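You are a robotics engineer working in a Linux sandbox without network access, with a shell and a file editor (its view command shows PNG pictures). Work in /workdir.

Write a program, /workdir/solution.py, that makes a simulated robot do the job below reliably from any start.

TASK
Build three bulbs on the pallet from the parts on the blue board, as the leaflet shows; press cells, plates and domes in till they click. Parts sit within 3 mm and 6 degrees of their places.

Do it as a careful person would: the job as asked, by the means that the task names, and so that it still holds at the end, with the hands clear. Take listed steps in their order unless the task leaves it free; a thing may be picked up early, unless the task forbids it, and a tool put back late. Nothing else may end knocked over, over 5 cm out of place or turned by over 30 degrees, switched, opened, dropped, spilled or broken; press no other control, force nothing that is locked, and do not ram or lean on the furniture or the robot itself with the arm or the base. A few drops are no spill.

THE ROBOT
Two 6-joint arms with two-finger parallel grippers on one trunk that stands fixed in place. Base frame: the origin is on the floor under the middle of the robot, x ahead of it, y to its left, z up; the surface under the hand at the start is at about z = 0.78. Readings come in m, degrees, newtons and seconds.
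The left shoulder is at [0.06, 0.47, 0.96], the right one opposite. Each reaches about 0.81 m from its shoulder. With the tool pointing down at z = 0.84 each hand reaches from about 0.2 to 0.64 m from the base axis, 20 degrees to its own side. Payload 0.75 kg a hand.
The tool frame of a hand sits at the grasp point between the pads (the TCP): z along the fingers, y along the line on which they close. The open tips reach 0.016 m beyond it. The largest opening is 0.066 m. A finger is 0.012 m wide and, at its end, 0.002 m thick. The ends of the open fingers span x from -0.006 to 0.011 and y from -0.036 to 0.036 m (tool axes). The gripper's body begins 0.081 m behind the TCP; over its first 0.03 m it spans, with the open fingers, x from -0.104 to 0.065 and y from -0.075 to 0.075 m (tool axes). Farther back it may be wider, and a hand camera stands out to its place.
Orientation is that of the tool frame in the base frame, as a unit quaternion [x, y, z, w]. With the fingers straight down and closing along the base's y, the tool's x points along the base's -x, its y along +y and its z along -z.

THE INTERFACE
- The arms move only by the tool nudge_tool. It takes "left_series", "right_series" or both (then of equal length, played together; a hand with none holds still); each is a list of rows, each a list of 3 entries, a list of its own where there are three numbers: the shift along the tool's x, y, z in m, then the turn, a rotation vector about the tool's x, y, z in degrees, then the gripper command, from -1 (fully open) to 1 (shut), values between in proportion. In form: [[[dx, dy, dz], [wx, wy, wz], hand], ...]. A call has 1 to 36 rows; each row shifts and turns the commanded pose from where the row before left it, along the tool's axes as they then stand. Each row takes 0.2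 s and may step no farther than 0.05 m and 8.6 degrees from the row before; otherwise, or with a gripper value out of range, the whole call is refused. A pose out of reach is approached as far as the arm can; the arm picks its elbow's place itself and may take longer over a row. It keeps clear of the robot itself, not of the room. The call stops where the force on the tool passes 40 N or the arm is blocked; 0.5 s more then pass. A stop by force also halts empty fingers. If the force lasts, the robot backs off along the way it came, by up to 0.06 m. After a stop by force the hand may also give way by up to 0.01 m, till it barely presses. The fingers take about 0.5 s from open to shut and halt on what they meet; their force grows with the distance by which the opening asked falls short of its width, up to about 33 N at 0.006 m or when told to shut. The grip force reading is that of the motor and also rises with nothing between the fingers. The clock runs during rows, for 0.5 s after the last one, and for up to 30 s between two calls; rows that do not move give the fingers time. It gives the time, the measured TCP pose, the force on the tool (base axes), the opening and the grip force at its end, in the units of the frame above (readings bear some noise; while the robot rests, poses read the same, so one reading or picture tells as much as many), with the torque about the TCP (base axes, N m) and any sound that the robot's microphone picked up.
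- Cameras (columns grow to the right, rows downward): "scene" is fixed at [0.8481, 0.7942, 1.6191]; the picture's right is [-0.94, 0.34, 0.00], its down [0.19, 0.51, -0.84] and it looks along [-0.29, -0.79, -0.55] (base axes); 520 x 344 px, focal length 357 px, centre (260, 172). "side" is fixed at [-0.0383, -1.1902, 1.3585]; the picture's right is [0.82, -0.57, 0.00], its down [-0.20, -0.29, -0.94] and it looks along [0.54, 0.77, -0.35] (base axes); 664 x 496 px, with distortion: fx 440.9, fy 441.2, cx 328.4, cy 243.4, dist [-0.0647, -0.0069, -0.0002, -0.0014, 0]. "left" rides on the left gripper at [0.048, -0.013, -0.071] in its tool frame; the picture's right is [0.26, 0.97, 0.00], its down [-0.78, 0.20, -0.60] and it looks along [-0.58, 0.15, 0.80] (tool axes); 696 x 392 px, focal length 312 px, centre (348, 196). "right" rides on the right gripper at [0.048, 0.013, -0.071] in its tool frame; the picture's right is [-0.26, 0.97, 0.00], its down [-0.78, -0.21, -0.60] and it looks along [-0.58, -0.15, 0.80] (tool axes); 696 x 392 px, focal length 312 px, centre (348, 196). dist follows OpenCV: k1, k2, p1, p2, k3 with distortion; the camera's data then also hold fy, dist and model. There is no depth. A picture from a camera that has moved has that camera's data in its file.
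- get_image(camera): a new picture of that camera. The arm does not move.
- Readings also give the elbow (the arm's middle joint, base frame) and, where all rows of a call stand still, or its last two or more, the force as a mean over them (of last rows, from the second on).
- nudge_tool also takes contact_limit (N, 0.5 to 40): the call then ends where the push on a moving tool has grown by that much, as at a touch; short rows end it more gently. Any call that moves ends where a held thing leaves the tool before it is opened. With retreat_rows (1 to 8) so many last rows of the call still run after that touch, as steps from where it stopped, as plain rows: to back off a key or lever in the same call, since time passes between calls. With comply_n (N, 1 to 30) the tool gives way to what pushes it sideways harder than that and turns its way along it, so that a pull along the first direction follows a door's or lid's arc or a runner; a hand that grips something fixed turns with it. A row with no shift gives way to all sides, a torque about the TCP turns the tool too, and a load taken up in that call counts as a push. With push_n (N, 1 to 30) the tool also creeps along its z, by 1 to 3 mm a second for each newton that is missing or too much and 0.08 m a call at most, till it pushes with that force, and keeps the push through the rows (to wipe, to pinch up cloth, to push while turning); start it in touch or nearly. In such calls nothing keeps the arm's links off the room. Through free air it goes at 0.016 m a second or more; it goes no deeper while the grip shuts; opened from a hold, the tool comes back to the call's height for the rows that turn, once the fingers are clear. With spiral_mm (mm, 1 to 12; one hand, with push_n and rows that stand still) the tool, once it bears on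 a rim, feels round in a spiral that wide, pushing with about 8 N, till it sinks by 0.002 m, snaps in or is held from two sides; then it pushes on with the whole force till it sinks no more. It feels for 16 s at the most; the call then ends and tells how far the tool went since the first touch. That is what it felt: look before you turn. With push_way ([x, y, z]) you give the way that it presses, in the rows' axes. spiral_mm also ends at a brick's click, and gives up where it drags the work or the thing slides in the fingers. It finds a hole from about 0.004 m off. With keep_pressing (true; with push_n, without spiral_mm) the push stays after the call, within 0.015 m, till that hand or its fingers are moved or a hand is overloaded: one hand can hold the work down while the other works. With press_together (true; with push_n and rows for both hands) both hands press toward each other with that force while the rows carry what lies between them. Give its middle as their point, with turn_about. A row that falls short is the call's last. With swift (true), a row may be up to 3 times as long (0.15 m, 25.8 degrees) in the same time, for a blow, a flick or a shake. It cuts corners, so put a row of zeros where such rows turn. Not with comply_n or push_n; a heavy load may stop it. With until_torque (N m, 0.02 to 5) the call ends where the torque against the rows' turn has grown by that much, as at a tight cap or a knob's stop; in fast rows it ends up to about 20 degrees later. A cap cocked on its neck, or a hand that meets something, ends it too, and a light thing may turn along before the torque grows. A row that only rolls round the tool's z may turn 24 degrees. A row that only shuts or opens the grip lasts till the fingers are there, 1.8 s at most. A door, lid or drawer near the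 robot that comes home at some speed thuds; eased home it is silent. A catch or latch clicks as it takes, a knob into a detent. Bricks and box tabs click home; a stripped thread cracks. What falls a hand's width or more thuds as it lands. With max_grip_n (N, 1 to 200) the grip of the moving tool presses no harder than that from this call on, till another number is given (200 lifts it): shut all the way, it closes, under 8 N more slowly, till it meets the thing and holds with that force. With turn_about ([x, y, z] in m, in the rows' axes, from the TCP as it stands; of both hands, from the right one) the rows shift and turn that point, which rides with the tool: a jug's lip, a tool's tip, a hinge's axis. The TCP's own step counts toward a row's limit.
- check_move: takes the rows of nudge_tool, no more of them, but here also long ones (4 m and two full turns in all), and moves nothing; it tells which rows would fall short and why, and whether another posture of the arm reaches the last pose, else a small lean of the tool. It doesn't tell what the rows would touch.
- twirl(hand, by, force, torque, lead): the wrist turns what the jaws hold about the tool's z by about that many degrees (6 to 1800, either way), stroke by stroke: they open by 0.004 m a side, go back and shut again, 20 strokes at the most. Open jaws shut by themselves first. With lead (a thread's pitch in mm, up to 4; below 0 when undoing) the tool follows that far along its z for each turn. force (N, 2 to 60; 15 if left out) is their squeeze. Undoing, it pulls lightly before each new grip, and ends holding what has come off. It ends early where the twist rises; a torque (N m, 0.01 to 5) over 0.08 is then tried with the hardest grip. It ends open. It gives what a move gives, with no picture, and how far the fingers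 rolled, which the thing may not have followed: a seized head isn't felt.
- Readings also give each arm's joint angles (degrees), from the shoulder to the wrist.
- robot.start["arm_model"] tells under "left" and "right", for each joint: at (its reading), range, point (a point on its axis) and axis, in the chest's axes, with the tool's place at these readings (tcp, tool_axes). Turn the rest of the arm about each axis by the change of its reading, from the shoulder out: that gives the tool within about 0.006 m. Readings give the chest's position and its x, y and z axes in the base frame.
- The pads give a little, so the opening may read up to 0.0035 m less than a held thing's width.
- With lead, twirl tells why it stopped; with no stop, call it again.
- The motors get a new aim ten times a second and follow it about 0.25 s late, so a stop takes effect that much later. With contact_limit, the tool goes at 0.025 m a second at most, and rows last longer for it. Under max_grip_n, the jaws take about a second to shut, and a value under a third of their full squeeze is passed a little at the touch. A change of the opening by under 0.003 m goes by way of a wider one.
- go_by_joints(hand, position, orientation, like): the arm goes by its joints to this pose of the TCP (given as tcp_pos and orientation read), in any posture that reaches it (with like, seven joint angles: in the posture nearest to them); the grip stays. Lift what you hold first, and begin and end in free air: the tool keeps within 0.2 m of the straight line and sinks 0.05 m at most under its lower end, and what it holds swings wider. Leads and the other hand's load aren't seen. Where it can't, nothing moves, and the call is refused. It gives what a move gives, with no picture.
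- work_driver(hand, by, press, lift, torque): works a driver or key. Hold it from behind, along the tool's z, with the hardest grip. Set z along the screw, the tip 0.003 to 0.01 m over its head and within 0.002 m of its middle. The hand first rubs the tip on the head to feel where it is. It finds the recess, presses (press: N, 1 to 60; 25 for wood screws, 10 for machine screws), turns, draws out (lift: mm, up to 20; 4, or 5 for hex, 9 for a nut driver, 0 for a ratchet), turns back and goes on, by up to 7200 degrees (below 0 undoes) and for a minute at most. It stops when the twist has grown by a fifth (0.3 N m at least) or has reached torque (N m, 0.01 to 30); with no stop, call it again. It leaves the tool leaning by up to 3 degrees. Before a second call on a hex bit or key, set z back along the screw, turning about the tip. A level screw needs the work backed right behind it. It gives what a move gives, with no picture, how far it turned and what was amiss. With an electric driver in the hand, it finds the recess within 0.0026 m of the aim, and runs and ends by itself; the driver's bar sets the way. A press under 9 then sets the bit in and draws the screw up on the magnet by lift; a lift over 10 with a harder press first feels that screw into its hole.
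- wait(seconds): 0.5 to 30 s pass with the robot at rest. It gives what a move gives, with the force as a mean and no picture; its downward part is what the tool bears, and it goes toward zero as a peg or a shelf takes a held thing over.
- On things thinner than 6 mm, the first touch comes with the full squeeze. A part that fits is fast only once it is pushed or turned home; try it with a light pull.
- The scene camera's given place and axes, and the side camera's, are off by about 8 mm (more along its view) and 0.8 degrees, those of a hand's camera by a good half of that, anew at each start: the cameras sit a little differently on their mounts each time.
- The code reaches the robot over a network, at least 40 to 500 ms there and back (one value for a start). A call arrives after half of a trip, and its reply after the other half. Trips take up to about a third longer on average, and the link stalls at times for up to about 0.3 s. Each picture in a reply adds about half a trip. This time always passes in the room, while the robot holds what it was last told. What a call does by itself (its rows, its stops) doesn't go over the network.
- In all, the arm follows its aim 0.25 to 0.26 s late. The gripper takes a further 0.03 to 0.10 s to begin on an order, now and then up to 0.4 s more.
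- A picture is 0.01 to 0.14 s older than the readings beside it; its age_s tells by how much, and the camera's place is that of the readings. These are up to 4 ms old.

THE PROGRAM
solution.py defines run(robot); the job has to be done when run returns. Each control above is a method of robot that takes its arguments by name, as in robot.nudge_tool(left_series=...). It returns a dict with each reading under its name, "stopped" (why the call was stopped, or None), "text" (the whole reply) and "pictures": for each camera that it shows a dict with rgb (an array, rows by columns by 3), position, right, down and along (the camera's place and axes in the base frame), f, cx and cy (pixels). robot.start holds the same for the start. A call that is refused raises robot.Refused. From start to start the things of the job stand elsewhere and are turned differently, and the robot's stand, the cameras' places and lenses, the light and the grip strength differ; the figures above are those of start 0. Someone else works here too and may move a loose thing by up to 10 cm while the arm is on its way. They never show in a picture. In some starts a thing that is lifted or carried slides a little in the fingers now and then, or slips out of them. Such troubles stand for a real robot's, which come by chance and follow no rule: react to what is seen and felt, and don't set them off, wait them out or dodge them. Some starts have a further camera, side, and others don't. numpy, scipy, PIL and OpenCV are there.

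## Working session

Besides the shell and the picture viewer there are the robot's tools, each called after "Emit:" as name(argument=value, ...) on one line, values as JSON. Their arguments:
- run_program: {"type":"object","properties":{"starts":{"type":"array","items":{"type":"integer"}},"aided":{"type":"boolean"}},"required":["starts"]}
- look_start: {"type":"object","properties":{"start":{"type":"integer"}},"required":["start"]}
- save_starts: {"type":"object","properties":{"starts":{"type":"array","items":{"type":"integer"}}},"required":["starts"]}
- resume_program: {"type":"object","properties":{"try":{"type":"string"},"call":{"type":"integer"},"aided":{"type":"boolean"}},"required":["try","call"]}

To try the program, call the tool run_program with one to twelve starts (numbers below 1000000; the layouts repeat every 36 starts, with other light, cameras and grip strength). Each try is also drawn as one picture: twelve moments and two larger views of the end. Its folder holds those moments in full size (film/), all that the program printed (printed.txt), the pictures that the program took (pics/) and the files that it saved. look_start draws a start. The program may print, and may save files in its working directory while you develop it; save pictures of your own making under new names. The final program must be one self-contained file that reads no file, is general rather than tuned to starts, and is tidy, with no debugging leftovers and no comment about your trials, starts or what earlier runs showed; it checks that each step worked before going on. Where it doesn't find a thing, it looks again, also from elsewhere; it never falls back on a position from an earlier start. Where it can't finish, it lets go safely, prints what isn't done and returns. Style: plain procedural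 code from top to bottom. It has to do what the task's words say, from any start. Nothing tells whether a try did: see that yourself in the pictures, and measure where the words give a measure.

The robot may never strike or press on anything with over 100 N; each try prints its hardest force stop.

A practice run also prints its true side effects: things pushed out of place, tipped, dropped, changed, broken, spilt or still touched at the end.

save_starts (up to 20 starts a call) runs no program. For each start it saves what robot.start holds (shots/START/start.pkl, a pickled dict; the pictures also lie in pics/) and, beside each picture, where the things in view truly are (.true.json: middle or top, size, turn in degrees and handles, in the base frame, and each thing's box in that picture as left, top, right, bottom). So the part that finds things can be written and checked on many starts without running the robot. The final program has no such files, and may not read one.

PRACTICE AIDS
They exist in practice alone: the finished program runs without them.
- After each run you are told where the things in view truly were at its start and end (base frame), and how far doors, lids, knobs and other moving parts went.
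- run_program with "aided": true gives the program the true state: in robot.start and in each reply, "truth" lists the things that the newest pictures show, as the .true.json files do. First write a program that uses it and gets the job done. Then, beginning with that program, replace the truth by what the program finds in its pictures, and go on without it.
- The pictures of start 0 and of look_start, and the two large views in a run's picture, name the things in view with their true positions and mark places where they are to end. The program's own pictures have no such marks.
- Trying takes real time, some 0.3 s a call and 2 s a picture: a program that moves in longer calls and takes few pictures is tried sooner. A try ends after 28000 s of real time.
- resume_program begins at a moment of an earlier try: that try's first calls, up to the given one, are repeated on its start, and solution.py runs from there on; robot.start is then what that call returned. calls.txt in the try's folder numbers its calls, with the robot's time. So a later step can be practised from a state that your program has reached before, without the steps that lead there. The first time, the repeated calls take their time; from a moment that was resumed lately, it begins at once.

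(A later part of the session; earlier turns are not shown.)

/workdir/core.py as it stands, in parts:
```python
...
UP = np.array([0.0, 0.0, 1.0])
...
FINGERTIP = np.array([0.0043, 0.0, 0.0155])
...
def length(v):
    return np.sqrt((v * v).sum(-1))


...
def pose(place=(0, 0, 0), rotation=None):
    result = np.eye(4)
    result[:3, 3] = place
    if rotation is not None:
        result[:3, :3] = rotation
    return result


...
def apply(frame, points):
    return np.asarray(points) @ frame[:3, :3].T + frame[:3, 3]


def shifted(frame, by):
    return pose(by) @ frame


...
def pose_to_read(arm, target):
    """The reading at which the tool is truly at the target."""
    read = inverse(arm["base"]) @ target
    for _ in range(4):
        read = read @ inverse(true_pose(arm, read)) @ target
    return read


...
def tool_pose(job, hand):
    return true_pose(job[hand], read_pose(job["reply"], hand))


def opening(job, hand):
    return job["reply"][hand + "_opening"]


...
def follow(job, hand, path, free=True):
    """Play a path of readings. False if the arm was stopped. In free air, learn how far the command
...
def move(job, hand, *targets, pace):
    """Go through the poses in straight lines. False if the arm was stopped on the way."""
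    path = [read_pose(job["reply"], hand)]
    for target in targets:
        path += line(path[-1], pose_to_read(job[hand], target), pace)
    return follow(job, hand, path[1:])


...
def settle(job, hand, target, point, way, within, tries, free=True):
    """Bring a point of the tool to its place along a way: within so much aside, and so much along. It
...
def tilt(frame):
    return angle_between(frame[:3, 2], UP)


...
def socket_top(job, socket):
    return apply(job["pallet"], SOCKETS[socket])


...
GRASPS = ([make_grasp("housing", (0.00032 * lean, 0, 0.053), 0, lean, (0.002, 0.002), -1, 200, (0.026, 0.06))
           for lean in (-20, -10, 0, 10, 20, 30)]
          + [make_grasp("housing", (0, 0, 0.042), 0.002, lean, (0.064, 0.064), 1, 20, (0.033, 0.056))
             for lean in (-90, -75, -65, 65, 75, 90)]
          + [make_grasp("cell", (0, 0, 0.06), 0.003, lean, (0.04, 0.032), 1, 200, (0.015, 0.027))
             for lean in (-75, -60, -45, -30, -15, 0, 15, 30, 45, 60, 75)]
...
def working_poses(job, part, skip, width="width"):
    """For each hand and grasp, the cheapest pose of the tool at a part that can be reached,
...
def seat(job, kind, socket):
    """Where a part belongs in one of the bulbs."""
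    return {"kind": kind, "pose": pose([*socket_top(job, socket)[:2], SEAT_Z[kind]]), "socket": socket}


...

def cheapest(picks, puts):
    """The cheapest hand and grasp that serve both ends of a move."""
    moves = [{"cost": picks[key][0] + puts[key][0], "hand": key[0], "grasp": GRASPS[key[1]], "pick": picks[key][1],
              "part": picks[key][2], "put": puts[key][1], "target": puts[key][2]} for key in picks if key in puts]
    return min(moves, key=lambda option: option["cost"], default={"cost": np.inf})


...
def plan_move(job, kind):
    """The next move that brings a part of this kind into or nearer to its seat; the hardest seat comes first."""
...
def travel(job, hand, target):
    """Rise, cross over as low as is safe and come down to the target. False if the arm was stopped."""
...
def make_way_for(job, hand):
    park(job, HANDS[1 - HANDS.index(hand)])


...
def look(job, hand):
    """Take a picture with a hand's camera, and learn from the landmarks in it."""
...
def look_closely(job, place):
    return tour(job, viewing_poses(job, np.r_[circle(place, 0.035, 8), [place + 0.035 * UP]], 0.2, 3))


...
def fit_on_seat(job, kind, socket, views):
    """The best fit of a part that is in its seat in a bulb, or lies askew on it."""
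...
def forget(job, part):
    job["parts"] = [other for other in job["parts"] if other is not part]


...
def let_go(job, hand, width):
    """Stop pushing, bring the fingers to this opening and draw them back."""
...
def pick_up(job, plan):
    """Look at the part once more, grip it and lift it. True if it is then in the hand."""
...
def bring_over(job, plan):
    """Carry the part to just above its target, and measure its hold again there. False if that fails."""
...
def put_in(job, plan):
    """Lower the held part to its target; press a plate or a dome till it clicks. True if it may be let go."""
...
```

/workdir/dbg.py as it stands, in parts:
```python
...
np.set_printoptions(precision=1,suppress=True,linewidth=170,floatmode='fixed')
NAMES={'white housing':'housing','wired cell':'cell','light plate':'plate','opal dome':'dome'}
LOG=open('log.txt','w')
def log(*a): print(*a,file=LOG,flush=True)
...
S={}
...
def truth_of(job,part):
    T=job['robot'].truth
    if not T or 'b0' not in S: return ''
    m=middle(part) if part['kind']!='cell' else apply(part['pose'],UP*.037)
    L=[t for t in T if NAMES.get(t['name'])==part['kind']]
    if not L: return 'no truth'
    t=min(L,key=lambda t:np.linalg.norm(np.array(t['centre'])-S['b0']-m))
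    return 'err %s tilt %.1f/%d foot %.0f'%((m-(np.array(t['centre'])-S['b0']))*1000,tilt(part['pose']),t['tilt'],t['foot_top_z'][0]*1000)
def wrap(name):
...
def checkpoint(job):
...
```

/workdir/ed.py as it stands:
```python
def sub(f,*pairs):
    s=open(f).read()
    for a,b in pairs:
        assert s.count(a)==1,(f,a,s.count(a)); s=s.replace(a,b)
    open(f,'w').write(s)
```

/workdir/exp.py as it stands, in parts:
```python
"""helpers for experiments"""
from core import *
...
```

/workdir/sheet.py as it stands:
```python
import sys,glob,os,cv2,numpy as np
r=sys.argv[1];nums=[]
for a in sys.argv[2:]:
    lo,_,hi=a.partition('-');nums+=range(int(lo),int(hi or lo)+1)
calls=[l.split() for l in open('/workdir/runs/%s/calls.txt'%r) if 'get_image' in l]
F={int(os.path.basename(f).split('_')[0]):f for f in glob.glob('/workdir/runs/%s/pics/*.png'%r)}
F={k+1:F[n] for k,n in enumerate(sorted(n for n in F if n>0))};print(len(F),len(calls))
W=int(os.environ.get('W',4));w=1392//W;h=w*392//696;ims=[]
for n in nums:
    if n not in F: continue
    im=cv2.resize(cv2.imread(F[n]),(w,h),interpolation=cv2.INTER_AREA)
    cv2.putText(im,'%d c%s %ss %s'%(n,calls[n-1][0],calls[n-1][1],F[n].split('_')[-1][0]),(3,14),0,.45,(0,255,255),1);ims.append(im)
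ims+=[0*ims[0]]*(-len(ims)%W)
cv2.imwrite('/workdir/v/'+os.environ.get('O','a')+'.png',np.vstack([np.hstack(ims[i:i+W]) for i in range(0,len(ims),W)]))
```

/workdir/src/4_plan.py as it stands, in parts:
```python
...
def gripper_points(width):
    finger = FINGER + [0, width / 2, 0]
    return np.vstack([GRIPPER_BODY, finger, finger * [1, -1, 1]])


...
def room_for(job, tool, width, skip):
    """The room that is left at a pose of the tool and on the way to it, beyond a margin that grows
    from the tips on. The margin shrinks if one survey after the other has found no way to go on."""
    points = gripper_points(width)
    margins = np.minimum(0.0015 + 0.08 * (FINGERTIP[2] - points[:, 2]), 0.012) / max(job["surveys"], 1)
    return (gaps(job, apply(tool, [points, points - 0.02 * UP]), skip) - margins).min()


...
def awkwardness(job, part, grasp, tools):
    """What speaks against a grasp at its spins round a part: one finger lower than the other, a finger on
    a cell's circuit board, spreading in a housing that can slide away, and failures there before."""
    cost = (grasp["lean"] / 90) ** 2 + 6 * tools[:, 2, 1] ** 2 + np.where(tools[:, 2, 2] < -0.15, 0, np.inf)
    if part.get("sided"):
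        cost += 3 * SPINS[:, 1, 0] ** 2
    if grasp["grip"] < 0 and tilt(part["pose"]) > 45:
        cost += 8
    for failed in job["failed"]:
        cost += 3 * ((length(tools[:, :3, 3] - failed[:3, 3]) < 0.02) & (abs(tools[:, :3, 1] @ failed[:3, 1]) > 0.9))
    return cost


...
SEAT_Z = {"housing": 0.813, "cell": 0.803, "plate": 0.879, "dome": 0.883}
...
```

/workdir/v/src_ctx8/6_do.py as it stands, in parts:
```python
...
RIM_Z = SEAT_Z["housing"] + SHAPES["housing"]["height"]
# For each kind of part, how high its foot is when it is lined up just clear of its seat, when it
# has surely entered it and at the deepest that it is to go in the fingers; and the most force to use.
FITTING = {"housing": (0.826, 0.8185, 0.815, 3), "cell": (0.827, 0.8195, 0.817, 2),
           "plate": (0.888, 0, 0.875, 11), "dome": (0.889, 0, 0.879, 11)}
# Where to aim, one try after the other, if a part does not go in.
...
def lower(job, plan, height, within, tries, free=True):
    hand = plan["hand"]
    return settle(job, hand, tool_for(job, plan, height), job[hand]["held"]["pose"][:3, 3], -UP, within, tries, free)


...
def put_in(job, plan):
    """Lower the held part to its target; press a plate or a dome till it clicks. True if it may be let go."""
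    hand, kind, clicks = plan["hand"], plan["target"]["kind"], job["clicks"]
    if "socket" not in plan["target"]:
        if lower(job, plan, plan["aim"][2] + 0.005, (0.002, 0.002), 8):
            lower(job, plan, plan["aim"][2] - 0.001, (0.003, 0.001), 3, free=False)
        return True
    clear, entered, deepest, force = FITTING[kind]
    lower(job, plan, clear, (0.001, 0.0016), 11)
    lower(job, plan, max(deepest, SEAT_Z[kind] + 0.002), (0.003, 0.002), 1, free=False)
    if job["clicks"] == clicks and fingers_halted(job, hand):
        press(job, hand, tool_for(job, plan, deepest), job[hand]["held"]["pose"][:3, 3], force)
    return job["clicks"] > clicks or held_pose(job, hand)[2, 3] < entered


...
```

View /workdir/v/a.png

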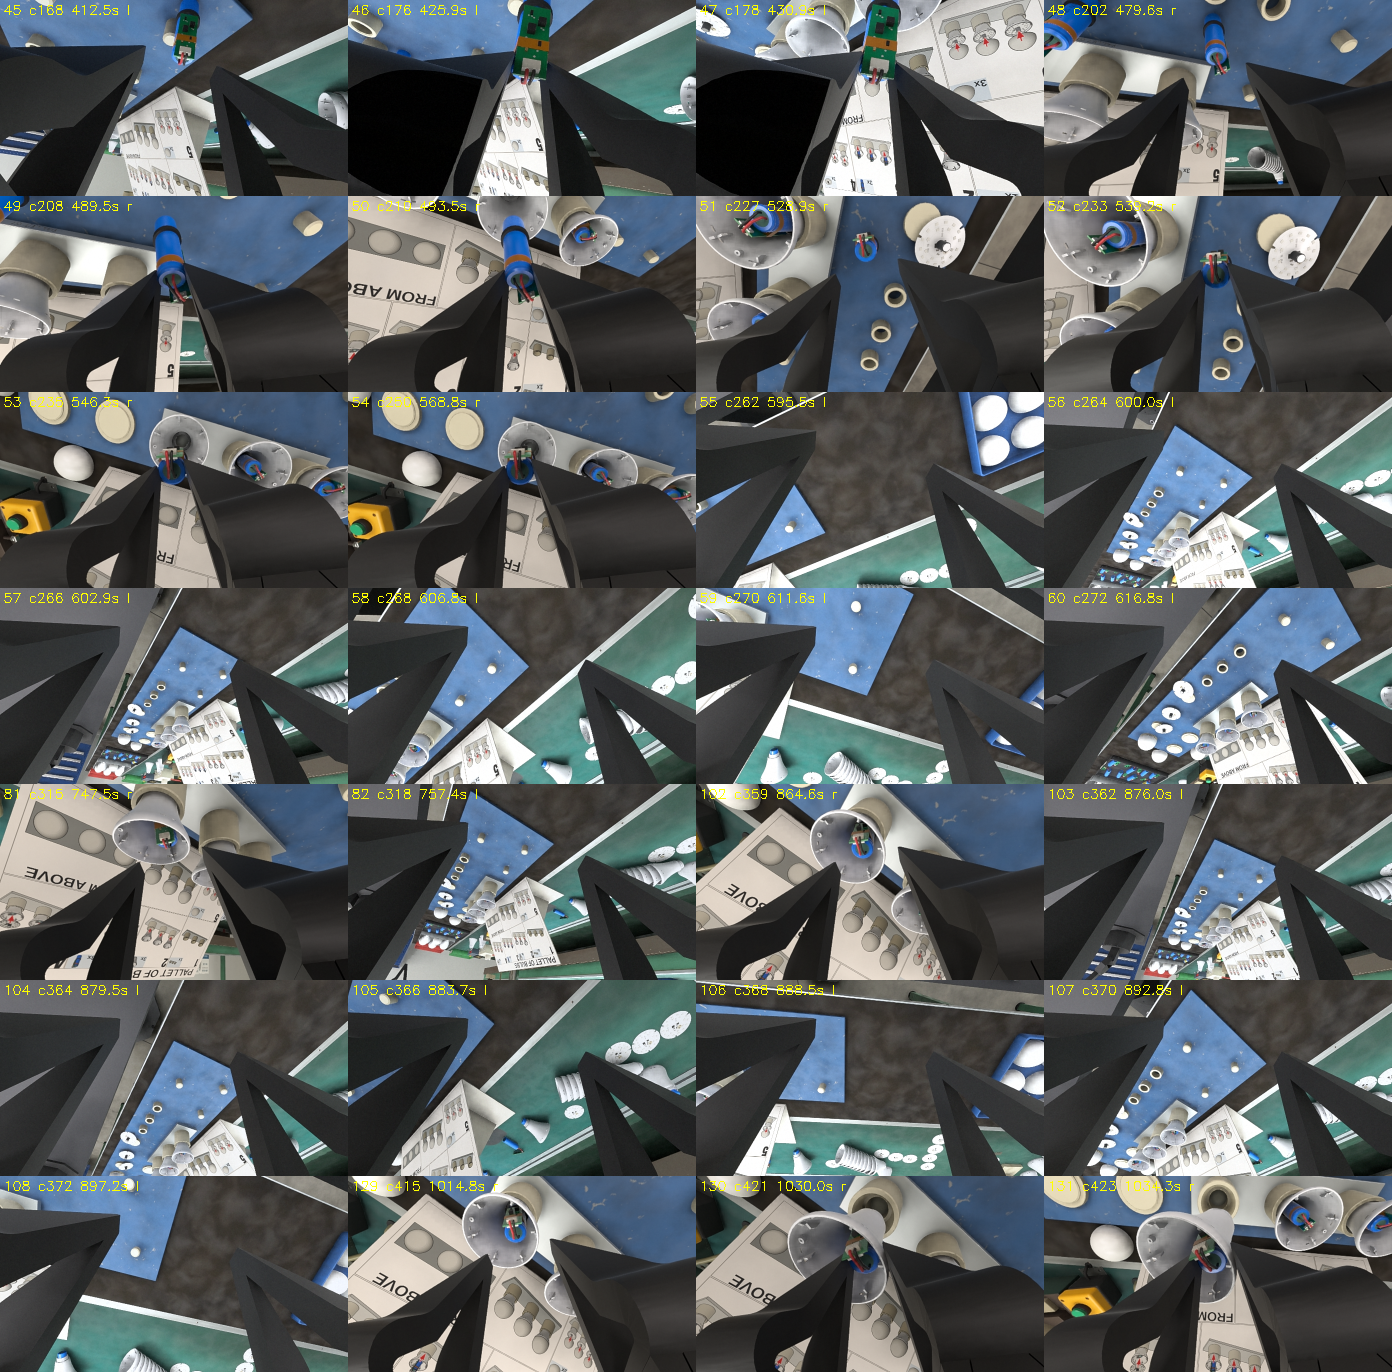

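```bash
cd /workdir; cat > stat5.py <<'E'
import re,glob,sys
rows=[]
for f in sorted(sum([glob.glob('runs/%s_*/log.txt'%b) for b in sys.argv[1:]],[])):
    cur=None
    for l in open(f):
        if 'PLAN' in l:
            m=re.search(r'PLAN (\w+) cell w\d+ lean (-?\d+) h(\d+) .* (t\d+) to (\d) ',l)
            cur=None
            if m: cur=dict(run=f[5:17].replace('start',''),hand=m[1][0],lean=int(m[2]),h=m[3],t=m[4],s=m[5],holds=[],puts=[],wr=re.findall(r'\[([^\]]*)\]',l)[-1].split()[0]);rows.append(cur)
        elif cur and 'hold pic' in l:
            m=re.search(r'merit (\S+) seen (\d+) open (\S+) moved \[([^\]]*)\] err \[([^\]]*)\] tilt (\S+)',l)
            if m: cur['holds'].append('m%s/%s o%s e(%s) t%s'%(m[1],m[2],m[3],','.join(m[5].split()[:2]),m[6]))
        elif cur and 'PUT cell' in l:
            m=re.search(r'(True|False) foot \[([^\]]*)\]',l);cur['puts'].append(m[1][0]+m[2].split()[2])
        elif cur and 'PRESS cell' in l: cur['puts'].append('click' if 'True' in l else 'NOCLICK')
for r in sorted(rows,key=lambda r:r['lean']):
    if r['holds']: print(r['run'],r['hand'],r['s'],'L%d h%s'%(r['lean'],r['h']),r['t'],r['wr'],r['holds'][min(1,len(r['holds'])-1)],' '.join(r['puts']))
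E
python3 stat5.py 035 037 041
```

```text
041_205 r 2 L-15 h60 t0 508.9 m0.45/31 o16.9 e(0.8,1.0) t1.2/0 T12.5 click
035_146 r 1 L0 h60 t0 514.7 m0.54/66 o16.9 e(-0.0,1.0) t0.5/1 T12.9 click
035_148 r 1 L0 h60 t0 509.7 m0.66/59 o16.9 e(1.1,0.4) t1.8/2 T11.6 click
035_149 r 2 L0 h60 t0 481.8 m0.79/59 o17.1 e(0.3,-1.4) t0.3/1 F19.4 F19.3 F19.0 F18.8 F17.9 F18.9 T13.2 click
035_170 r 2 L0 h60 t1 459.8 m0.80/63 o17.2 e(0.1,-1.2) t0.5/1 T15.7 click
035_177 r 2 L0 h60 t1 514.6 m0.52/65 o16.8 e(2.2,0.9) t0.7/1 T11.9 click
035_178 r 2 L0 h60 t0 518.8 m0.52/60 o17.0 e(-2.1,1.9) t1.0/0 T12.6 click
037_190 r 2 L0 h60 t1 416.6 m0.80/63 o16.8 e(-1.5,-0.2) t0.5/1 F21.3 T13.8 click
037_193 r 1 L0 h60 t0 486.6 m0.48/63 o17.0 e(0.8,0.9) t0.0/0 T12.0 click
037_193 r 2 L0 h60 t0 440.7 m0.86/68 o17.3 e(-1.2,0.6) t0.3/1 T12.7 click
037_195 r 2 L0 h60 t0 418.8 m0.90/74 o21.5 e(-1.2,1.4) t0.3/0 T13.9 click
037_196 r 1 L0 h60 t0 525.4 m0.58/61 o17.0 e(0.1,1.0) t2.0/1 T13.2 click
037_196 r 2 L0 h60 t0 482.9 m0.85/63 o17.0 e(-1.2,-0.3) t0.5/0 T14.3 click
037_197 r 2 L0 h60 t1 522.5 m0.58/60 o16.8 e(1.7,0.9) t0.8/0 T11.1 click
037_198 r 2 L0 h60 t0 450.3 m0.39/62 o16.8 e(0.3,0.8) t0.5/2 T12.6 click
037_198 r 1 L0 h60 t0 504.4 m0.58/60 o16.8 e(0.5,1.5) t0.7/1 T15.0 click
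037_199 r 1 L0 h60 t0 512.3 m0.77/68 o17.1 e(-0.6,-0.5) t0.7/0 T14.9 click
037_199 r 2 L0 h60 t0 459.2 m0.79/65 o17.1 e(-0.4,-0.1) t0.6/0 T13.1 click
037_200 r 2 L0 h60 t0 480.0 m0.51/60 o17.0 e(-0.0,1.7) t0.1/0 T12.2 click
037_203 r 2 L0 h60 t0 521.3 m0.54/66 o17.0 e(0.9,-0.0) t0.3/0 T12.8 click
041_230 r 2 L0 h60 t0 516.6 m0.84/67 o16.9 e(-1.4,-0.4) t0.3/0 T13.8 click
035_149 r 1 L15 h60 t0 497.0 m0.55/80 o17.1 e(0.8,0.4) t0.2/0 T13.3 click
035_150 r 1 L15 h60 t1 457.2 m0.97/80 o17.0 e(-0.8,-0.4) t0.4/1 T12.9 click
035_170 r 0 L15 h60 t0 524.7 m0.52/79 o17.2 e(0.6,1.0) t0.6/1 F21.3 T11.6 click
035_170 r 1 L15 h60 t0 468.5 m0.89/76 o17.2 e(-0.3,-1.3) t0.5/0 T12.8 click
035_171 r 1 L15 h60 t3 535.3 m0.96/79 o16.9 e(-0.6,-0.9) t0.7/1 T12.0 click
035_171 r 2 L15 h60 t1 493.9 m0.94/84 o16.9 e(-1.2,-0.2) t0.8/1 F19.3 T13.2 click
035_173 r 2 L15 h60 t0 494.6 m0.43/75 o16.9 e(1.3,0.5) t2.7/1 F20.1 T13.3 click
035_175 r 2 L15 h60 t1 450.5 m0.93/79 o16.9 e(0.8,-0.8) t0.4/0 T13.5 click
035_175 r 1 L15 h60 t1 509.4 m0.62/78 o16.9 e(1.4,2.2) t0.7/1 T12.5 click
035_177 r 1 L15 h60 t1 500.7 m0.56/81 o16.7 e(0.3,2.6) t0.8/0 T12.7 click
035_178 r 1 L15 h60 t0 530.7 m0.59/79 o17.0 e(1.1,1.9) t0.8/1 F20.0 T11.5 click
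035_178 l 0 L15 h60 t1 533.2 m0.74/83 o17.0 e(0.8,-1.5) t0.9/1 F20.0 T13.3 click
037_181 l 0 L15 h60 t0 527.3 m0.87/82 o17.0 e(0.6,0.6) t1.1/1 T12.9 click
037_181 r 2 L15 h60 t0 462.0 m0.97/84 o17.0 e(-0.8,-0.3) t0.5/0 T13.0 click
037_193 r 0 L15 h60 t0 490.6 m0.95/81 o16.8 e(-0.9,-0.5) t0.5/1 F17.9 T12.6 click
037_195 r 1 L15 h60 t0 402.3 m0.90/84 o16.6 e(-2.0,0.1) t0.2/0 F17.6 T13.6 click
037_197 r 1 L15 h60 t0 524.0 m0.98/76 o16.8 e(-0.1,-1.3) t0.2/0 T15.8 click
037_198 r 0 L15 h60 t0 514.7 m0.61/80 o16.8 e(-0.1,0.8) t0.3/0 T12.6 click
037_200 r 1 L15 h60 t1 485.7 m0.59/81 o16.8 e(1.5,0.9) t1.7/2 T13.8 click
037_201 l 0 L15 h60 t0 527.9 m0.91/81 o17.2 e(-0.8,0.0) t0.6/1 T13.2 click
037_201 r 2 L15 h60 t3 454.1 m0.55/88 o20.4 e(0.3,0.8) t0.4/2 T13.3 click
037_203 l 0 L15 h60 t0 528.9 m0.51/79 o17.0 e(1.3,-1.6) t1.1/1 T11.6 click
041_205 r 1 L15 h60 t0 457.4 m0.97/82 o16.9 e(0.2,-0.7) t0.1/0 T11.6 click
041_222 r 2 L15 h60 t1 398.4 m0.93/80 o17.0 e(0.0,-0.7) t0.1/0 T14.7 click
041_230 r 1 L15 h60 t0 501.8 m0.65/86 o16.9 e(0.7,0.8) t0.3/0 T13.8 click
035_146 r 2 L30 h60 t1 363.1 m1.04/97 o19.6 e(-0.2,-0.8) t1.6/1 F20.2 F20.5 F20.6 F20.3 T10.9 click
035_146 l 0 L30 h60 t1 552.7 m0.68/90 o16.9 e(1.4,-2.1) t1.2/1 T12.3 click
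035_148 r 0 L30 h60 t0 489.1 m0.71/80 o17.2 e(1.4,1.2) t0.3/2 T13.0 click
035_148 r 2 L30 h60 t1 366.1 m0.68/80 o16.9 e(0.3,0.8) t1.0/3 T13.9 click
035_149 l 0 L30 h60 t1 509.9 m0.71/90 o17.1 e(1.8,-1.1) t0.8/1 T9.4 click
035_150 l 0 L30 h60 t1 557.3 m0.66/82 o17.0 e(0.5,-0.6) t0.4/4 T11.3 click
035_150 r 2 L30 h60 t0 365.8 m0.97/99 o21.5 e(0.4,-1.2) t1.8/2 F20.1 F20.1 F19.9 F20.2 T13.4 click
035_171 r 0 L30 h60 t1 535.2 m1.02/91 o20.2 e(-1.5,0.4) t0.6/0 F19.5 T12.6 click
035_173 r 0 L30 h60 t1 539.8 m0.87/79 o21.9 e(-0.2,1.5) t1.3/1 T11.7 click
035_173 r 1 L30 h60 t1 486.7 m0.93/79 o22.2 e(-0.1,1.8) t1.0/1 T11.6 click
035_175 r 0 L30 h60 t1 498.1 m0.71/73 o16.8 e(0.2,-0.4) t4.6/1 T12.0 click
035_177 r 0 L30 h60 t0 480.4 m1.04/89 o16.8 e(-0.5,-0.7) t0.6/1 T12.6 click
037_181 r 1 L30 h60 t0 473.1 m1.03/91 o17.0 e(-0.4,-0.0) t0.2/0 T13.3 click
037_190 r 1 L30 h60 t0 361.3 m0.67/87 o16.8 e(0.7,-0.3) t0.8/1 F21.7 T13.1 click
037_190 r 0 L30 h60 t1 413.3 m0.68/89 o16.8 e(0.5,1.5) t0.5/0 T12.2 click
037_195 r 0 L30 h60 t1 415.8 m0.98/90 o17.0 e(-1.7,-0.6) t0.9/1 T13.3 click
037_196 r 0 L30 h60 t1 472.2 m0.73/89 o17.0 e(1.3,2.6) t0.3/0 T13.6 click
037_197 l 0 L30 h60 t1 541.6 m0.67/87 o17.1 e(1.7,0.2) t1.7/2 T12.4 click
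037_199 l 0 L30 h60 t2 544.6 m0.63/79 o20.3 e(0.2,-0.5) t0.9/3 T5.9 click
037_200 l 0 L30 h60 t0 513.0 m0.98/89 o16.8 e(0.4,-0.4) t1.6/1 T13.7 click
037_201 l 1 L30 h60 t0 546.2 m0.65/80 o17.2 e(-0.1,-1.4) t0.5/1 T12.1 click
037_203 l 1 L30 h60 t1 547.4 m0.68/76 o17.0 e(-0.1,0.3) t5.0/1 T12.4 click
041_205 l 0 L30 h60 t0 549.9 m0.60/55 o16.9 e(-0.3,0.5) t1.0/5 T13.8 click
041_222 l 0 L30 h60 t1 555.2 m1.02/90 o17.0 e(0.7,1.6) t1.7/1 T13.5 click
041_222 r 1 L30 h60 t0 412.4 m1.02/96 o20.9 e(1.6,-1.4) t0.4/0 T16.2 click
041_230 r 0 L30 h60 t0 499.7 m0.66/89 o16.9 e(0.8,1.8) t0.9/1 F21.4 T11.6 click
```

```bash
cd /workdir; O=b python3 sheet.py 040_start222 53-57 78-85 106-108; awk '$1>=246 && $1<=275' runs/040_start222/calls.txt | awk '{printf "%s:%s%s ",$1,$2,($4=="get_image"?"P":"")}'
```

```text
211 211
246:532.2P 247:539.1 248:539.2P 249:541.6 250:543.0 251:544.3 252:545.3 253:546.7 254:547.9 255:550.0 256:552.4 257:555.1 258:556.8 259:558.2 260:559.2 261:560.5 262:561.7 263:562.9 264:564.2 265:565.4 266:566.6 267:567.8 268:569.0 269:570.3 270:571.5 271:572.7 272:574.0 273:575.8 274:580.3 275:584.3 
```

View /workdir/v/b.png

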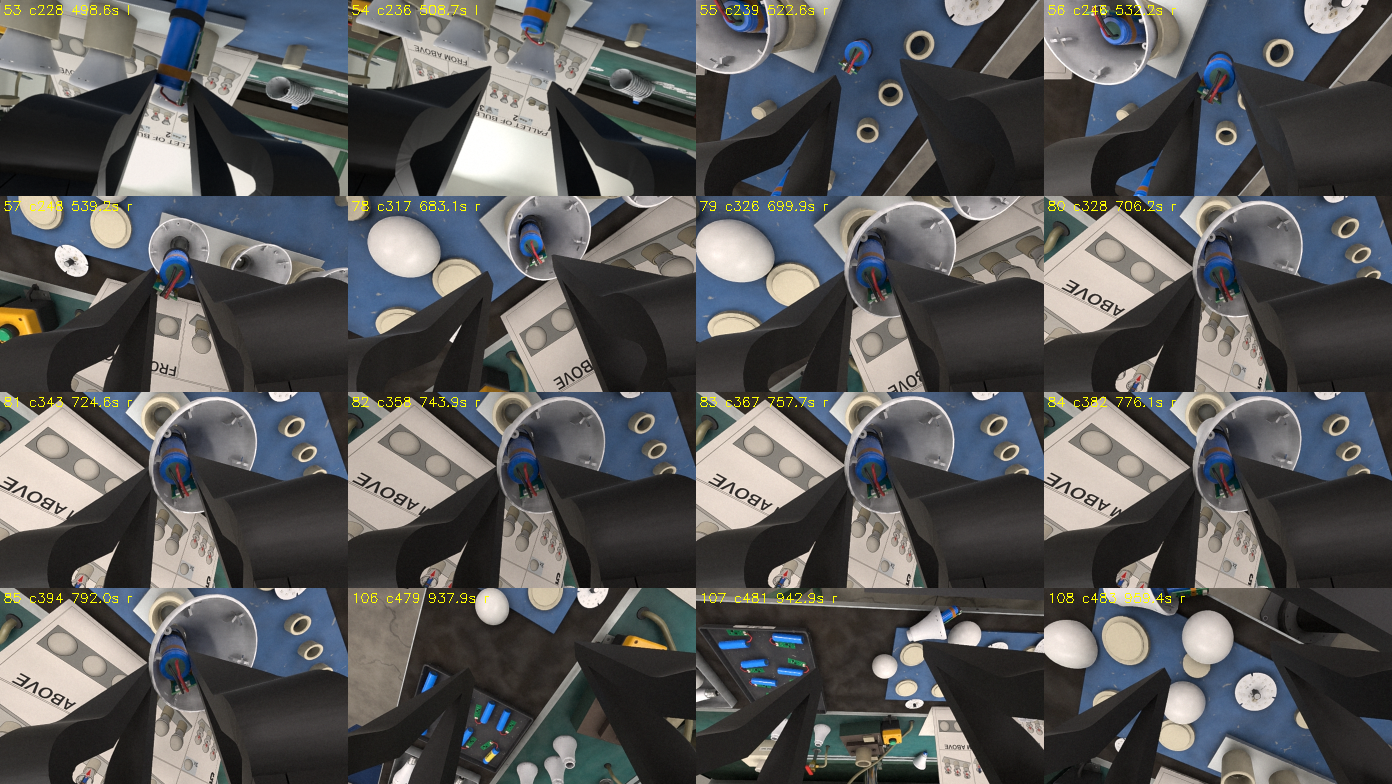

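```bash
cd /workdir; python3 - <<'E'
import json,glob,os,numpy as np
r='040_start230'
calls=[l.split() for l in open(f'runs/{r}/calls.txt')]
pics=[c[0] for c in calls if c[-1]=='get_image']
print(' '.join('%d:%s'%(k+1,c) for k,c in enumerate(pics)))
E
O=b python3 sheet.py 040_start230 23-50
```

```text
1:3 2:5 3:7 4:9 5:11 6:13 7:15 8:17 9:20 10:23 11:25 12:27 13:29 14:31 15:33 16:35 17:37 18:39 19:41 20:43 21:45 22:48 23:50 24:57 25:59 26:73 27:80 28:82 29:84 30:86 31:88 32:90 33:92 34:94 35:97 36:99 37:101 38:103 39:105 40:107 41:109 42:111 43:113 44:115 45:117 46:119 47:121 48:123 49:125 50:127 51:129 52:131 53:133 54:135 55:137 56:139 57:141 58:143 59:145 60:156 61:158 62:174 63:176 64:178 65:181 66:196 67:198 68:204 69:206 70:208 71:210 72:212 73:214 74:216 75:219 76:221 77:223 78:225 79:227 80:229 81:231 82:233 83:235 84:237 85:239 86:241 87:243 88:246 89:261 90:263 91:272 92:275 93:284 94:286 95:296 96:298 97:300 98:303 99:316 100:318 101:327 102:330 103:341 104:343 105:356 106:358 107:360 108:362 109:370 110:372 111:395 112:403 113:405 114:424 115:431 116:433 117:450 118:456 119:458 120:475 121:482 122:484 123:503 124:509 125:511 126:523 127:530 128:532 129:545 130:554 131:556 132:567 133:575 134:577 135:591 136:593 137:595 138:597 139:599
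139 139
```

View /workdir/v/b.png

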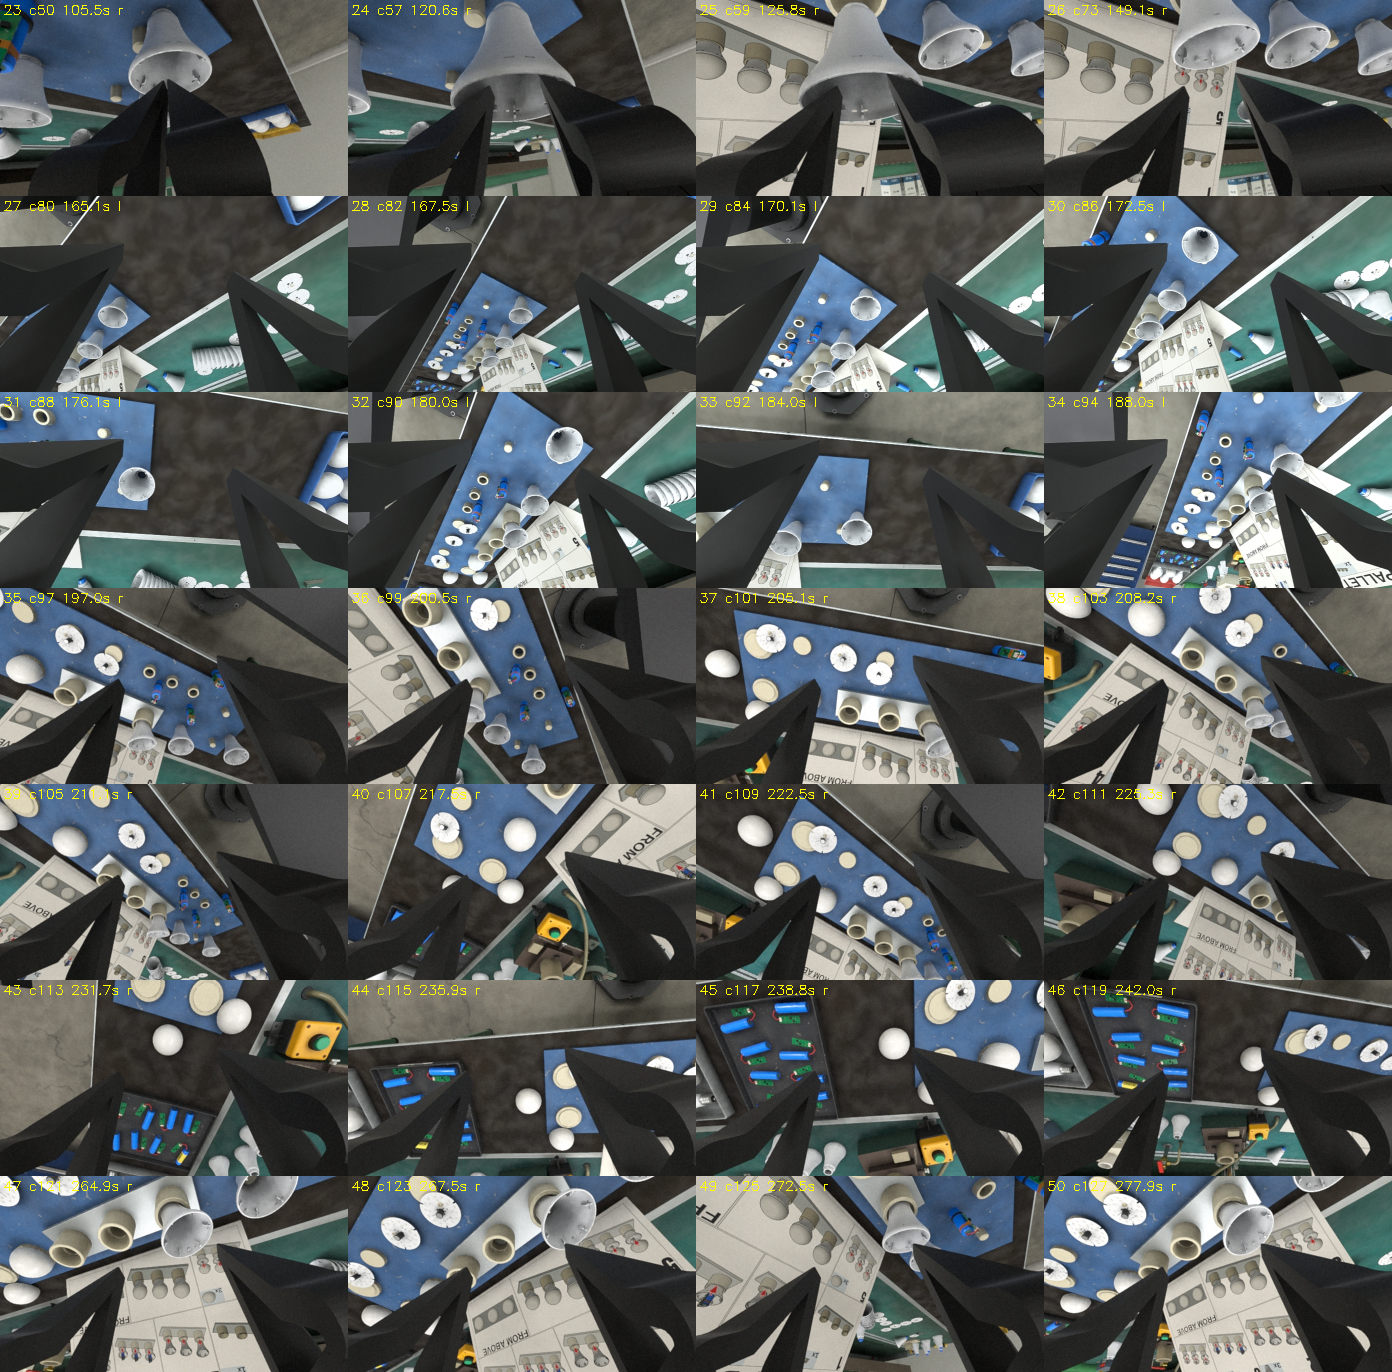

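```bash
cd /workdir; python3 - <<'E'
from ed import sub
sub('src/4_plan.py',
('''    """The room that is left at a pose of the tool and on the way to it, beyond a margin that grows
    from the tips on. The margin shrinks if one survey after the other has found no way to go on."""
    points = gripper_points(width)
''','''    """The room that is left at a pose of the tool, on the way to it and between the fingers, beyond a margin
    that grows from the tips on. The margin shrinks if one survey after the other has found no way to go on."""
    points = np.r_[gripper_points(width), FINGERTIP + np.linspace(-0.5, 0.5, 17)[:, None] * [0, width, 0]]
'''),
('''    """What speaks against a grasp at its spins round a part: one finger lower than the other, a finger on
    a cell's circuit board, spreading in a housing that can slide away, and failures there before."""
''','''    """What speaks against a grasp at its spins round a part: one finger lower than the other, a finger on a cell's
    circuit board, a cell that the camera sees end on, a housing that can give way, and failures there before."""
'''),
('''    if grasp["grip"] < 0 and tilt(part["pose"]) > 45:
        cost += 8
''','''    if part["kind"] == "cell" and -40 < grasp["lean"] < 0:
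        cost += 5
    if part["kind"] == "housing" and "views" in part and (grasp["grip"] < 0) == (tilt(part["pose"]) > 45):
        cost += 8
'''))
sub('src/6_do.py',
('''# For each kind of part, how high its foot is when it is lined up just clear of its seat, when it
# has surely entered it and at the deepest that it is to go in the fingers; and the most force to use.
FITTING = {"housing": (0.826, 0.8185, 0.815, 3), "cell": (0.827, 0.8195, 0.817, 2),
           "plate": (0.888, 0, 0.875, 11), "dome": (0.889, 0, 0.879, 11)}''',
'''# For each kind of part, how high its foot is when it is lined up just clear of its seat, where it is then sent
# to touch it, when it has surely entered it and at the deepest that it is pressed; and the most force to use.
FITTING = {"housing": (0.826, 0.815, 0.8185, 0.815, 3), "cell": (0.827, 0.817, 0.8175, 0.8145, 2),
           "plate": (0.888, 0.881, 0, 0.875, 11), "dome": (0.889, 0.885, 0, 0.879, 11)}'''),
("clear, entered, deepest, force = FITTING[kind]","clear, touch, entered, deepest, force = FITTING[kind]"),
("lower(job, plan, max(deepest, SEAT_Z[kind] + 0.002), (0.003, 0.002), 1, free=False)","lower(job, plan, touch, (0.003, 0.002), 1, free=False)"))
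E
./build.sh; grep -E "STEP|PLAN" runs/041_start205/log.txt | cut -c1-150 | head -24
```

```text
STEP call 48 t 102 cpu 22
  PLAN left housing w2 lean 30 h53 cost 2.8 from [194.9 304.4 780.3] t1 to 0 t0 wrist [506.6 -17.2  35.3  33.3] [554.5   3.7  46.1  -7.2]
STEP call 109 t 266 cpu 26
  PLAN left housing w2 lean 20 h53 cost 6.7 from [ 62.5 209.7 788.3] t1 to [ 10.0 180.0 788.0] t0 wrist [497.1  -1.0  44.3   3.5] [488.7   2.0  43.5  
STEP call 133 t 322 cpu 31
  PLAN right housing w2 lean 20 h53 cost 1.1 from [ 10.0 179.2 787.5] t0 to 2 t0 wrist [538.2   0.8  51.5  -3.4] [387.2  -0.8  35.6   1.9]
STEP call 164 t 400 cpu 35
  PLAN right housing w2 lean 30 h53 cost 3.0 from [-33.7 264.2 788.1] t0 to 1 t0 wrist [556.5  -3.7  43.5   7.1] [421.6  30.4  35.3 -57.5]
STEP call 191 t 468 cpu 38
  PLAN left cell w40 lean 30 h60 cost 3.7 from [ 61.7 350.0 788.5] t0 to 0 t0 wrist [390.5 -37.2  34.0  71.3] [549.9   3.8  46.2  -7.3]
STEP call 215 t 518 cpu 41
STEP call 223 t 538 cpu 41
  PLAN right cell w40 lean 15 h60 cost 0.8 from [-32.8 123.0 788.6] t0 to 1 t0 wrist [493.9 -12.5  54.5  47.7] [457.4  -0.3  49.6   0.9]
STEP call 243 t 576 cpu 44
STEP call 252 t 590 cpu 44
  PLAN right cell w40 lean -15 h60 cost 1.2 from [-19.9   2.7 788.3] t0 to 2 t0 wrist [468.5 -14.8  69.0 -59.0] [508.9   0.3  85.9   0.9]
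STEP call 271 t 632 cpu 46
STEP call 278 t 645 cpu 46
  PLAN right plate w26 lean 15 h9 cost 0.8 from [-97.7 -20.2 794.3] t14 to 0 t0 wrist [351.3   3.7  37.7 -89.7] [523.9   0.6  59.4  -2.3]
STEP call 298 t 686 cpu 47
  PLAN right plate w26 lean 0 h9 cost 0.3 from [ -44.4 -223.0  795.7] t16 to 1 t0 wrist [353.0   1.9  58.3  26.8] [514.3  -0.0  73.6   0.7]
STEP call 317 t 722 cpu 48
  PLAN right plate w26 lean 0 h9 cost 0.4 from [ -69.9 -130.1  797.2] t1 to 2 t0 wrist [318.7   1.5  41.3   5.8] [461.0  -0.0  66.7   1.1]
STEP call 335 t 754 cpu 48
```

```bash
cd /workdir; python3 - <<'E'
from ed import sub
sub('src/4_plan.py',
('''    """What speaks against a grasp at its spins round a part: one finger lower than the other, a finger on a cell's
    circuit board, a cell that the camera sees end on, a housing that can give way, and failures there before."""
''','''    """What speaks against a grasp at its spins round a part: one finger lower than the other, a finger on
    a cell's circuit board, a cell that the camera sees end on, and failures there before."""
'''),
('''    if part["kind"] == "housing" and "views" in part and (grasp["grip"] < 0) == (tilt(part["pose"]) > 45):
        cost += 8
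''',''),
('''def cheapest(picks, puts):
    """The cheapest hand and grasp that serve both ends of a move."""
    moves = [{"cost": picks[key][0] + puts[key][0], "hand": key[0], "grasp": GRASPS[key[1]], "pick": picks[key][1],
              "part": picks[key][2], "put": puts[key][1], "target": puts[key][2]} for key in picks if key in puts]
''','''def can_give_way(part, grasp):
    """A lying housing slides off fingers that spread in it; a standing one tips when its neck is gripped."""
    return part["kind"] == "housing" and (grasp["grip"] < 0) == (tilt(part["pose"]) > 45)


def cheapest(picks, puts):
    """The cheapest hand and grasp that serve both ends of a move."""
    moves = [{"cost": cost + 8 * can_give_way(part, GRASPS[key[1]]) + puts[key][0], "hand": key[0],
              "grasp": GRASPS[key[1]], "pick": tool, "part": part, "put": puts[key][1], "target": puts[key][2]}
             for key, (cost, tool, part) in picks.items() if key in puts]
'''))
E
./build.sh; cat > solution.py <<'E'
import sys; sys.path.insert(0,'/workdir')
import dbg,core,pickle
from core import *
def truth(job,socket):
    c=socket_top(job,socket)
    for t in job['robot'].truth:
        if t['name'] in('wired cell','white housing'):
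            p=np.array(t['centre'])-dbg.S['b0']
            if length((p-c)[:2])<.03: dbg.log('   TRUTH',t['name'],(p-c*[1,1,0])*1000,'tilt',t['tilt'],'yaw',t['yaw'],'z',np.round(t['foot_top_z'],3).tolist())
def stir(job,socket,fit,turns):
    centre=socket_top(job,socket)*[1,1,0]+[0,0,.876]
    poses=working_poses(job,{'kind':'press','pose':pose(centre+.002*UP)},[fit])
    (hand,_),(_,tool,_)=min(poses.items(),key=lambda i:i[1][0])
    tool=shifted(tool,-.002*UP)
    top=apply(fit['pose'],.06*UP)-centre;a0=np.arctan2(-top[1],-top[0])
    at=lambda a:shifted(tool,.015*np.array([np.cos(a),np.sin(a),0]))
    make_way_for(job,hand);job[hand]['grip']=1.0
    core.travel(job,hand,shifted(at(a0),.03*UP))
    core.settle(job,hand,at(a0),FINGERTIP,-UP,(.002,.002),7)
    for k in range(turns*2):
        path=[pose_to_read(job[hand],at(a0+np.pi*(k+(j+1)/8))) for j in range(8)]
        follow(job,hand,path,free=False)
        core.look(job,hand);dbg.log('  stir',k,'tip',(apply(tool_pose(job,hand),FINGERTIP)-centre)*1000);truth(job,socket)
    move(job,hand,shifted(tool_pose(job,hand),.04*UP),pace=.01)
def experiment(job):
    for n,ang in enumerate((30,150,270)):
        plan=plan_move(job,'cell');hand=plan['hand'];socket=plan['target']['socket']
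        make_way_for(job,hand)
        if not core.pick_up(job,plan): break
        plan['aim']=plan['target']['pose'][:3,3]+.0035*np.array([np.cos(np.radians(ang)),np.sin(np.radians(ang)),0])
        bring_over(job,plan);core.put_in(job,plan)
        let_go(job,hand,opening(job,hand)+.007)
        views=core.look_closely(job,socket_top(job,socket)+.03*UP);truth(job,socket)
        fit=core.fit_on_seat(job,'cell',socket,views)
        job['parts'].append(fit);dbg.checkpoint(job)
        if 'socket' not in fit:
            stir(job,socket,fit,2)
            views=core.look_closely(job,socket_top(job,socket)+.03*UP);truth(job,socket)
        forget(job,fit);job['parts'].append(dict(seat(job,'cell',socket),home=True))
    return ['experiment']
def run(robot):
    core.build=experiment
    dbg.run(robot,resume=('041_start205',191))
E
```

```text
(no output)
```

Emit:
resume_program(try="041_start205", call=191, aided=true)

```text
start 205: the program ran to its end; ended at 732 s after 127 calls; force stops 0; side effects: none; picture: runs/044_start205/film.png
truly, at the start (base frame, m): white housing middle [0.437, 0.06, 0.824], turned -90.0 degrees; white housing middle [0.569, 0.155, 0.816], turned 52.0 degrees; white housing middle [0.341, 0.114, 0.824], turned 13.0 degrees; wired cell middle [0.436, 0.201, 0.825], turned 117.0 degrees; light plate middle [0.276, -0.17, 0.801], turned 116.0 degrees; opal dome middle [0.531, -0.43, 0.8], turned -1.0 degrees; wired cell middle [0.343, -0.026, 0.825], turned 43.0 degrees; light plate middle [0.305, -0.28, 0.804], turned -20.0 degrees; opal dome middle [0.415, -0.561, 0.804], turned 132.0 degrees; wired cell middle [0.356, -0.148, 0.825], turned -64.0 degrees; light plate middle [0.332, -0.373, 0.803],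 turned -85.0 degrees; opal dome middle [0.32, -0.478, 0.815], turned -90.0 degrees; bulb pallet middle [0.433, -0.15, 0.816], turned -90.0 degrees; blue kit board middle [0.375, -0.15, 0.796], turned -90.0 degrees; bulb leaflet middle [0.615, -0.155, 0.913], turned -90.0 degrees
truly, at the end (base frame, m): white housing middle [0.433, -0.244, 0.849], turned -113.0 degrees; white housing middle [0.434, -0.055, 0.849], turned 53.0 degrees; white housing middle [0.433, -0.15, 0.849], turned 20.0 degrees; wired cell middle [0.434, -0.054, 0.841], turned 137.0 degrees; light plate middle [0.275, -0.17, 0.801], turned 116.0 degrees; opal dome middle [0.531, -0.43, 0.8], turned -1.0 degrees; wired cell middle [0.435, -0.15, 0.841], turned 9.0 degrees; light plate middle [0.305, -0.28, 0.804], turned -20.0 degrees; opal dome middle [0.415, -0.561, 0.804], turned 132.0 degrees; wired cell middle [0.432, -0.244, 0.841], turned -168.0 degrees; light plate middle [0.333, -0.372, 0.802], turned -85.0 degrees; opal dome middle [0.32, -0.478, 0.815], turned -90.0 degrees; battery middle [0.288, -0.78, 0.793], turned -4.0 degrees; blue kit board middle [0.375, -0.15, 0.796], turned -90.0 degrees; green press button middle [0.646, -0.491, 0.857], slid to -0.0 (shut 0.0, open 0.005); driver board middle [0.362, -0.782, 0.786], turned to -0.0 degrees (shut 0.0, open 170.0)
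truly, parts that move: green press button slides from 0 (shut) to 5 (open) mm: -0 at the start, -0 to -0 on the way, -0 at the end; driver board turns from 0 (shut) to 170 (open) degrees: -0 at the start, -0 to -0 on the way, -0 at the end; press ram slides from 0 (shut) to 105 (open) mm: 0 at the start, 0 to 0 on the way, 0 at the end; driver board turns from 0 (shut) to 170 (open) degrees: -0 at the start, -0 to -0 on the way, -0 at the end; driver board turns from 0 (shut) to 170 (open) degrees: -0 at the start, -0 to -0 on the way, -0 at the end
Not done: experiment
END h3 c3 p0 d0 calls 318 t 732 cpu 10 MB 275
```

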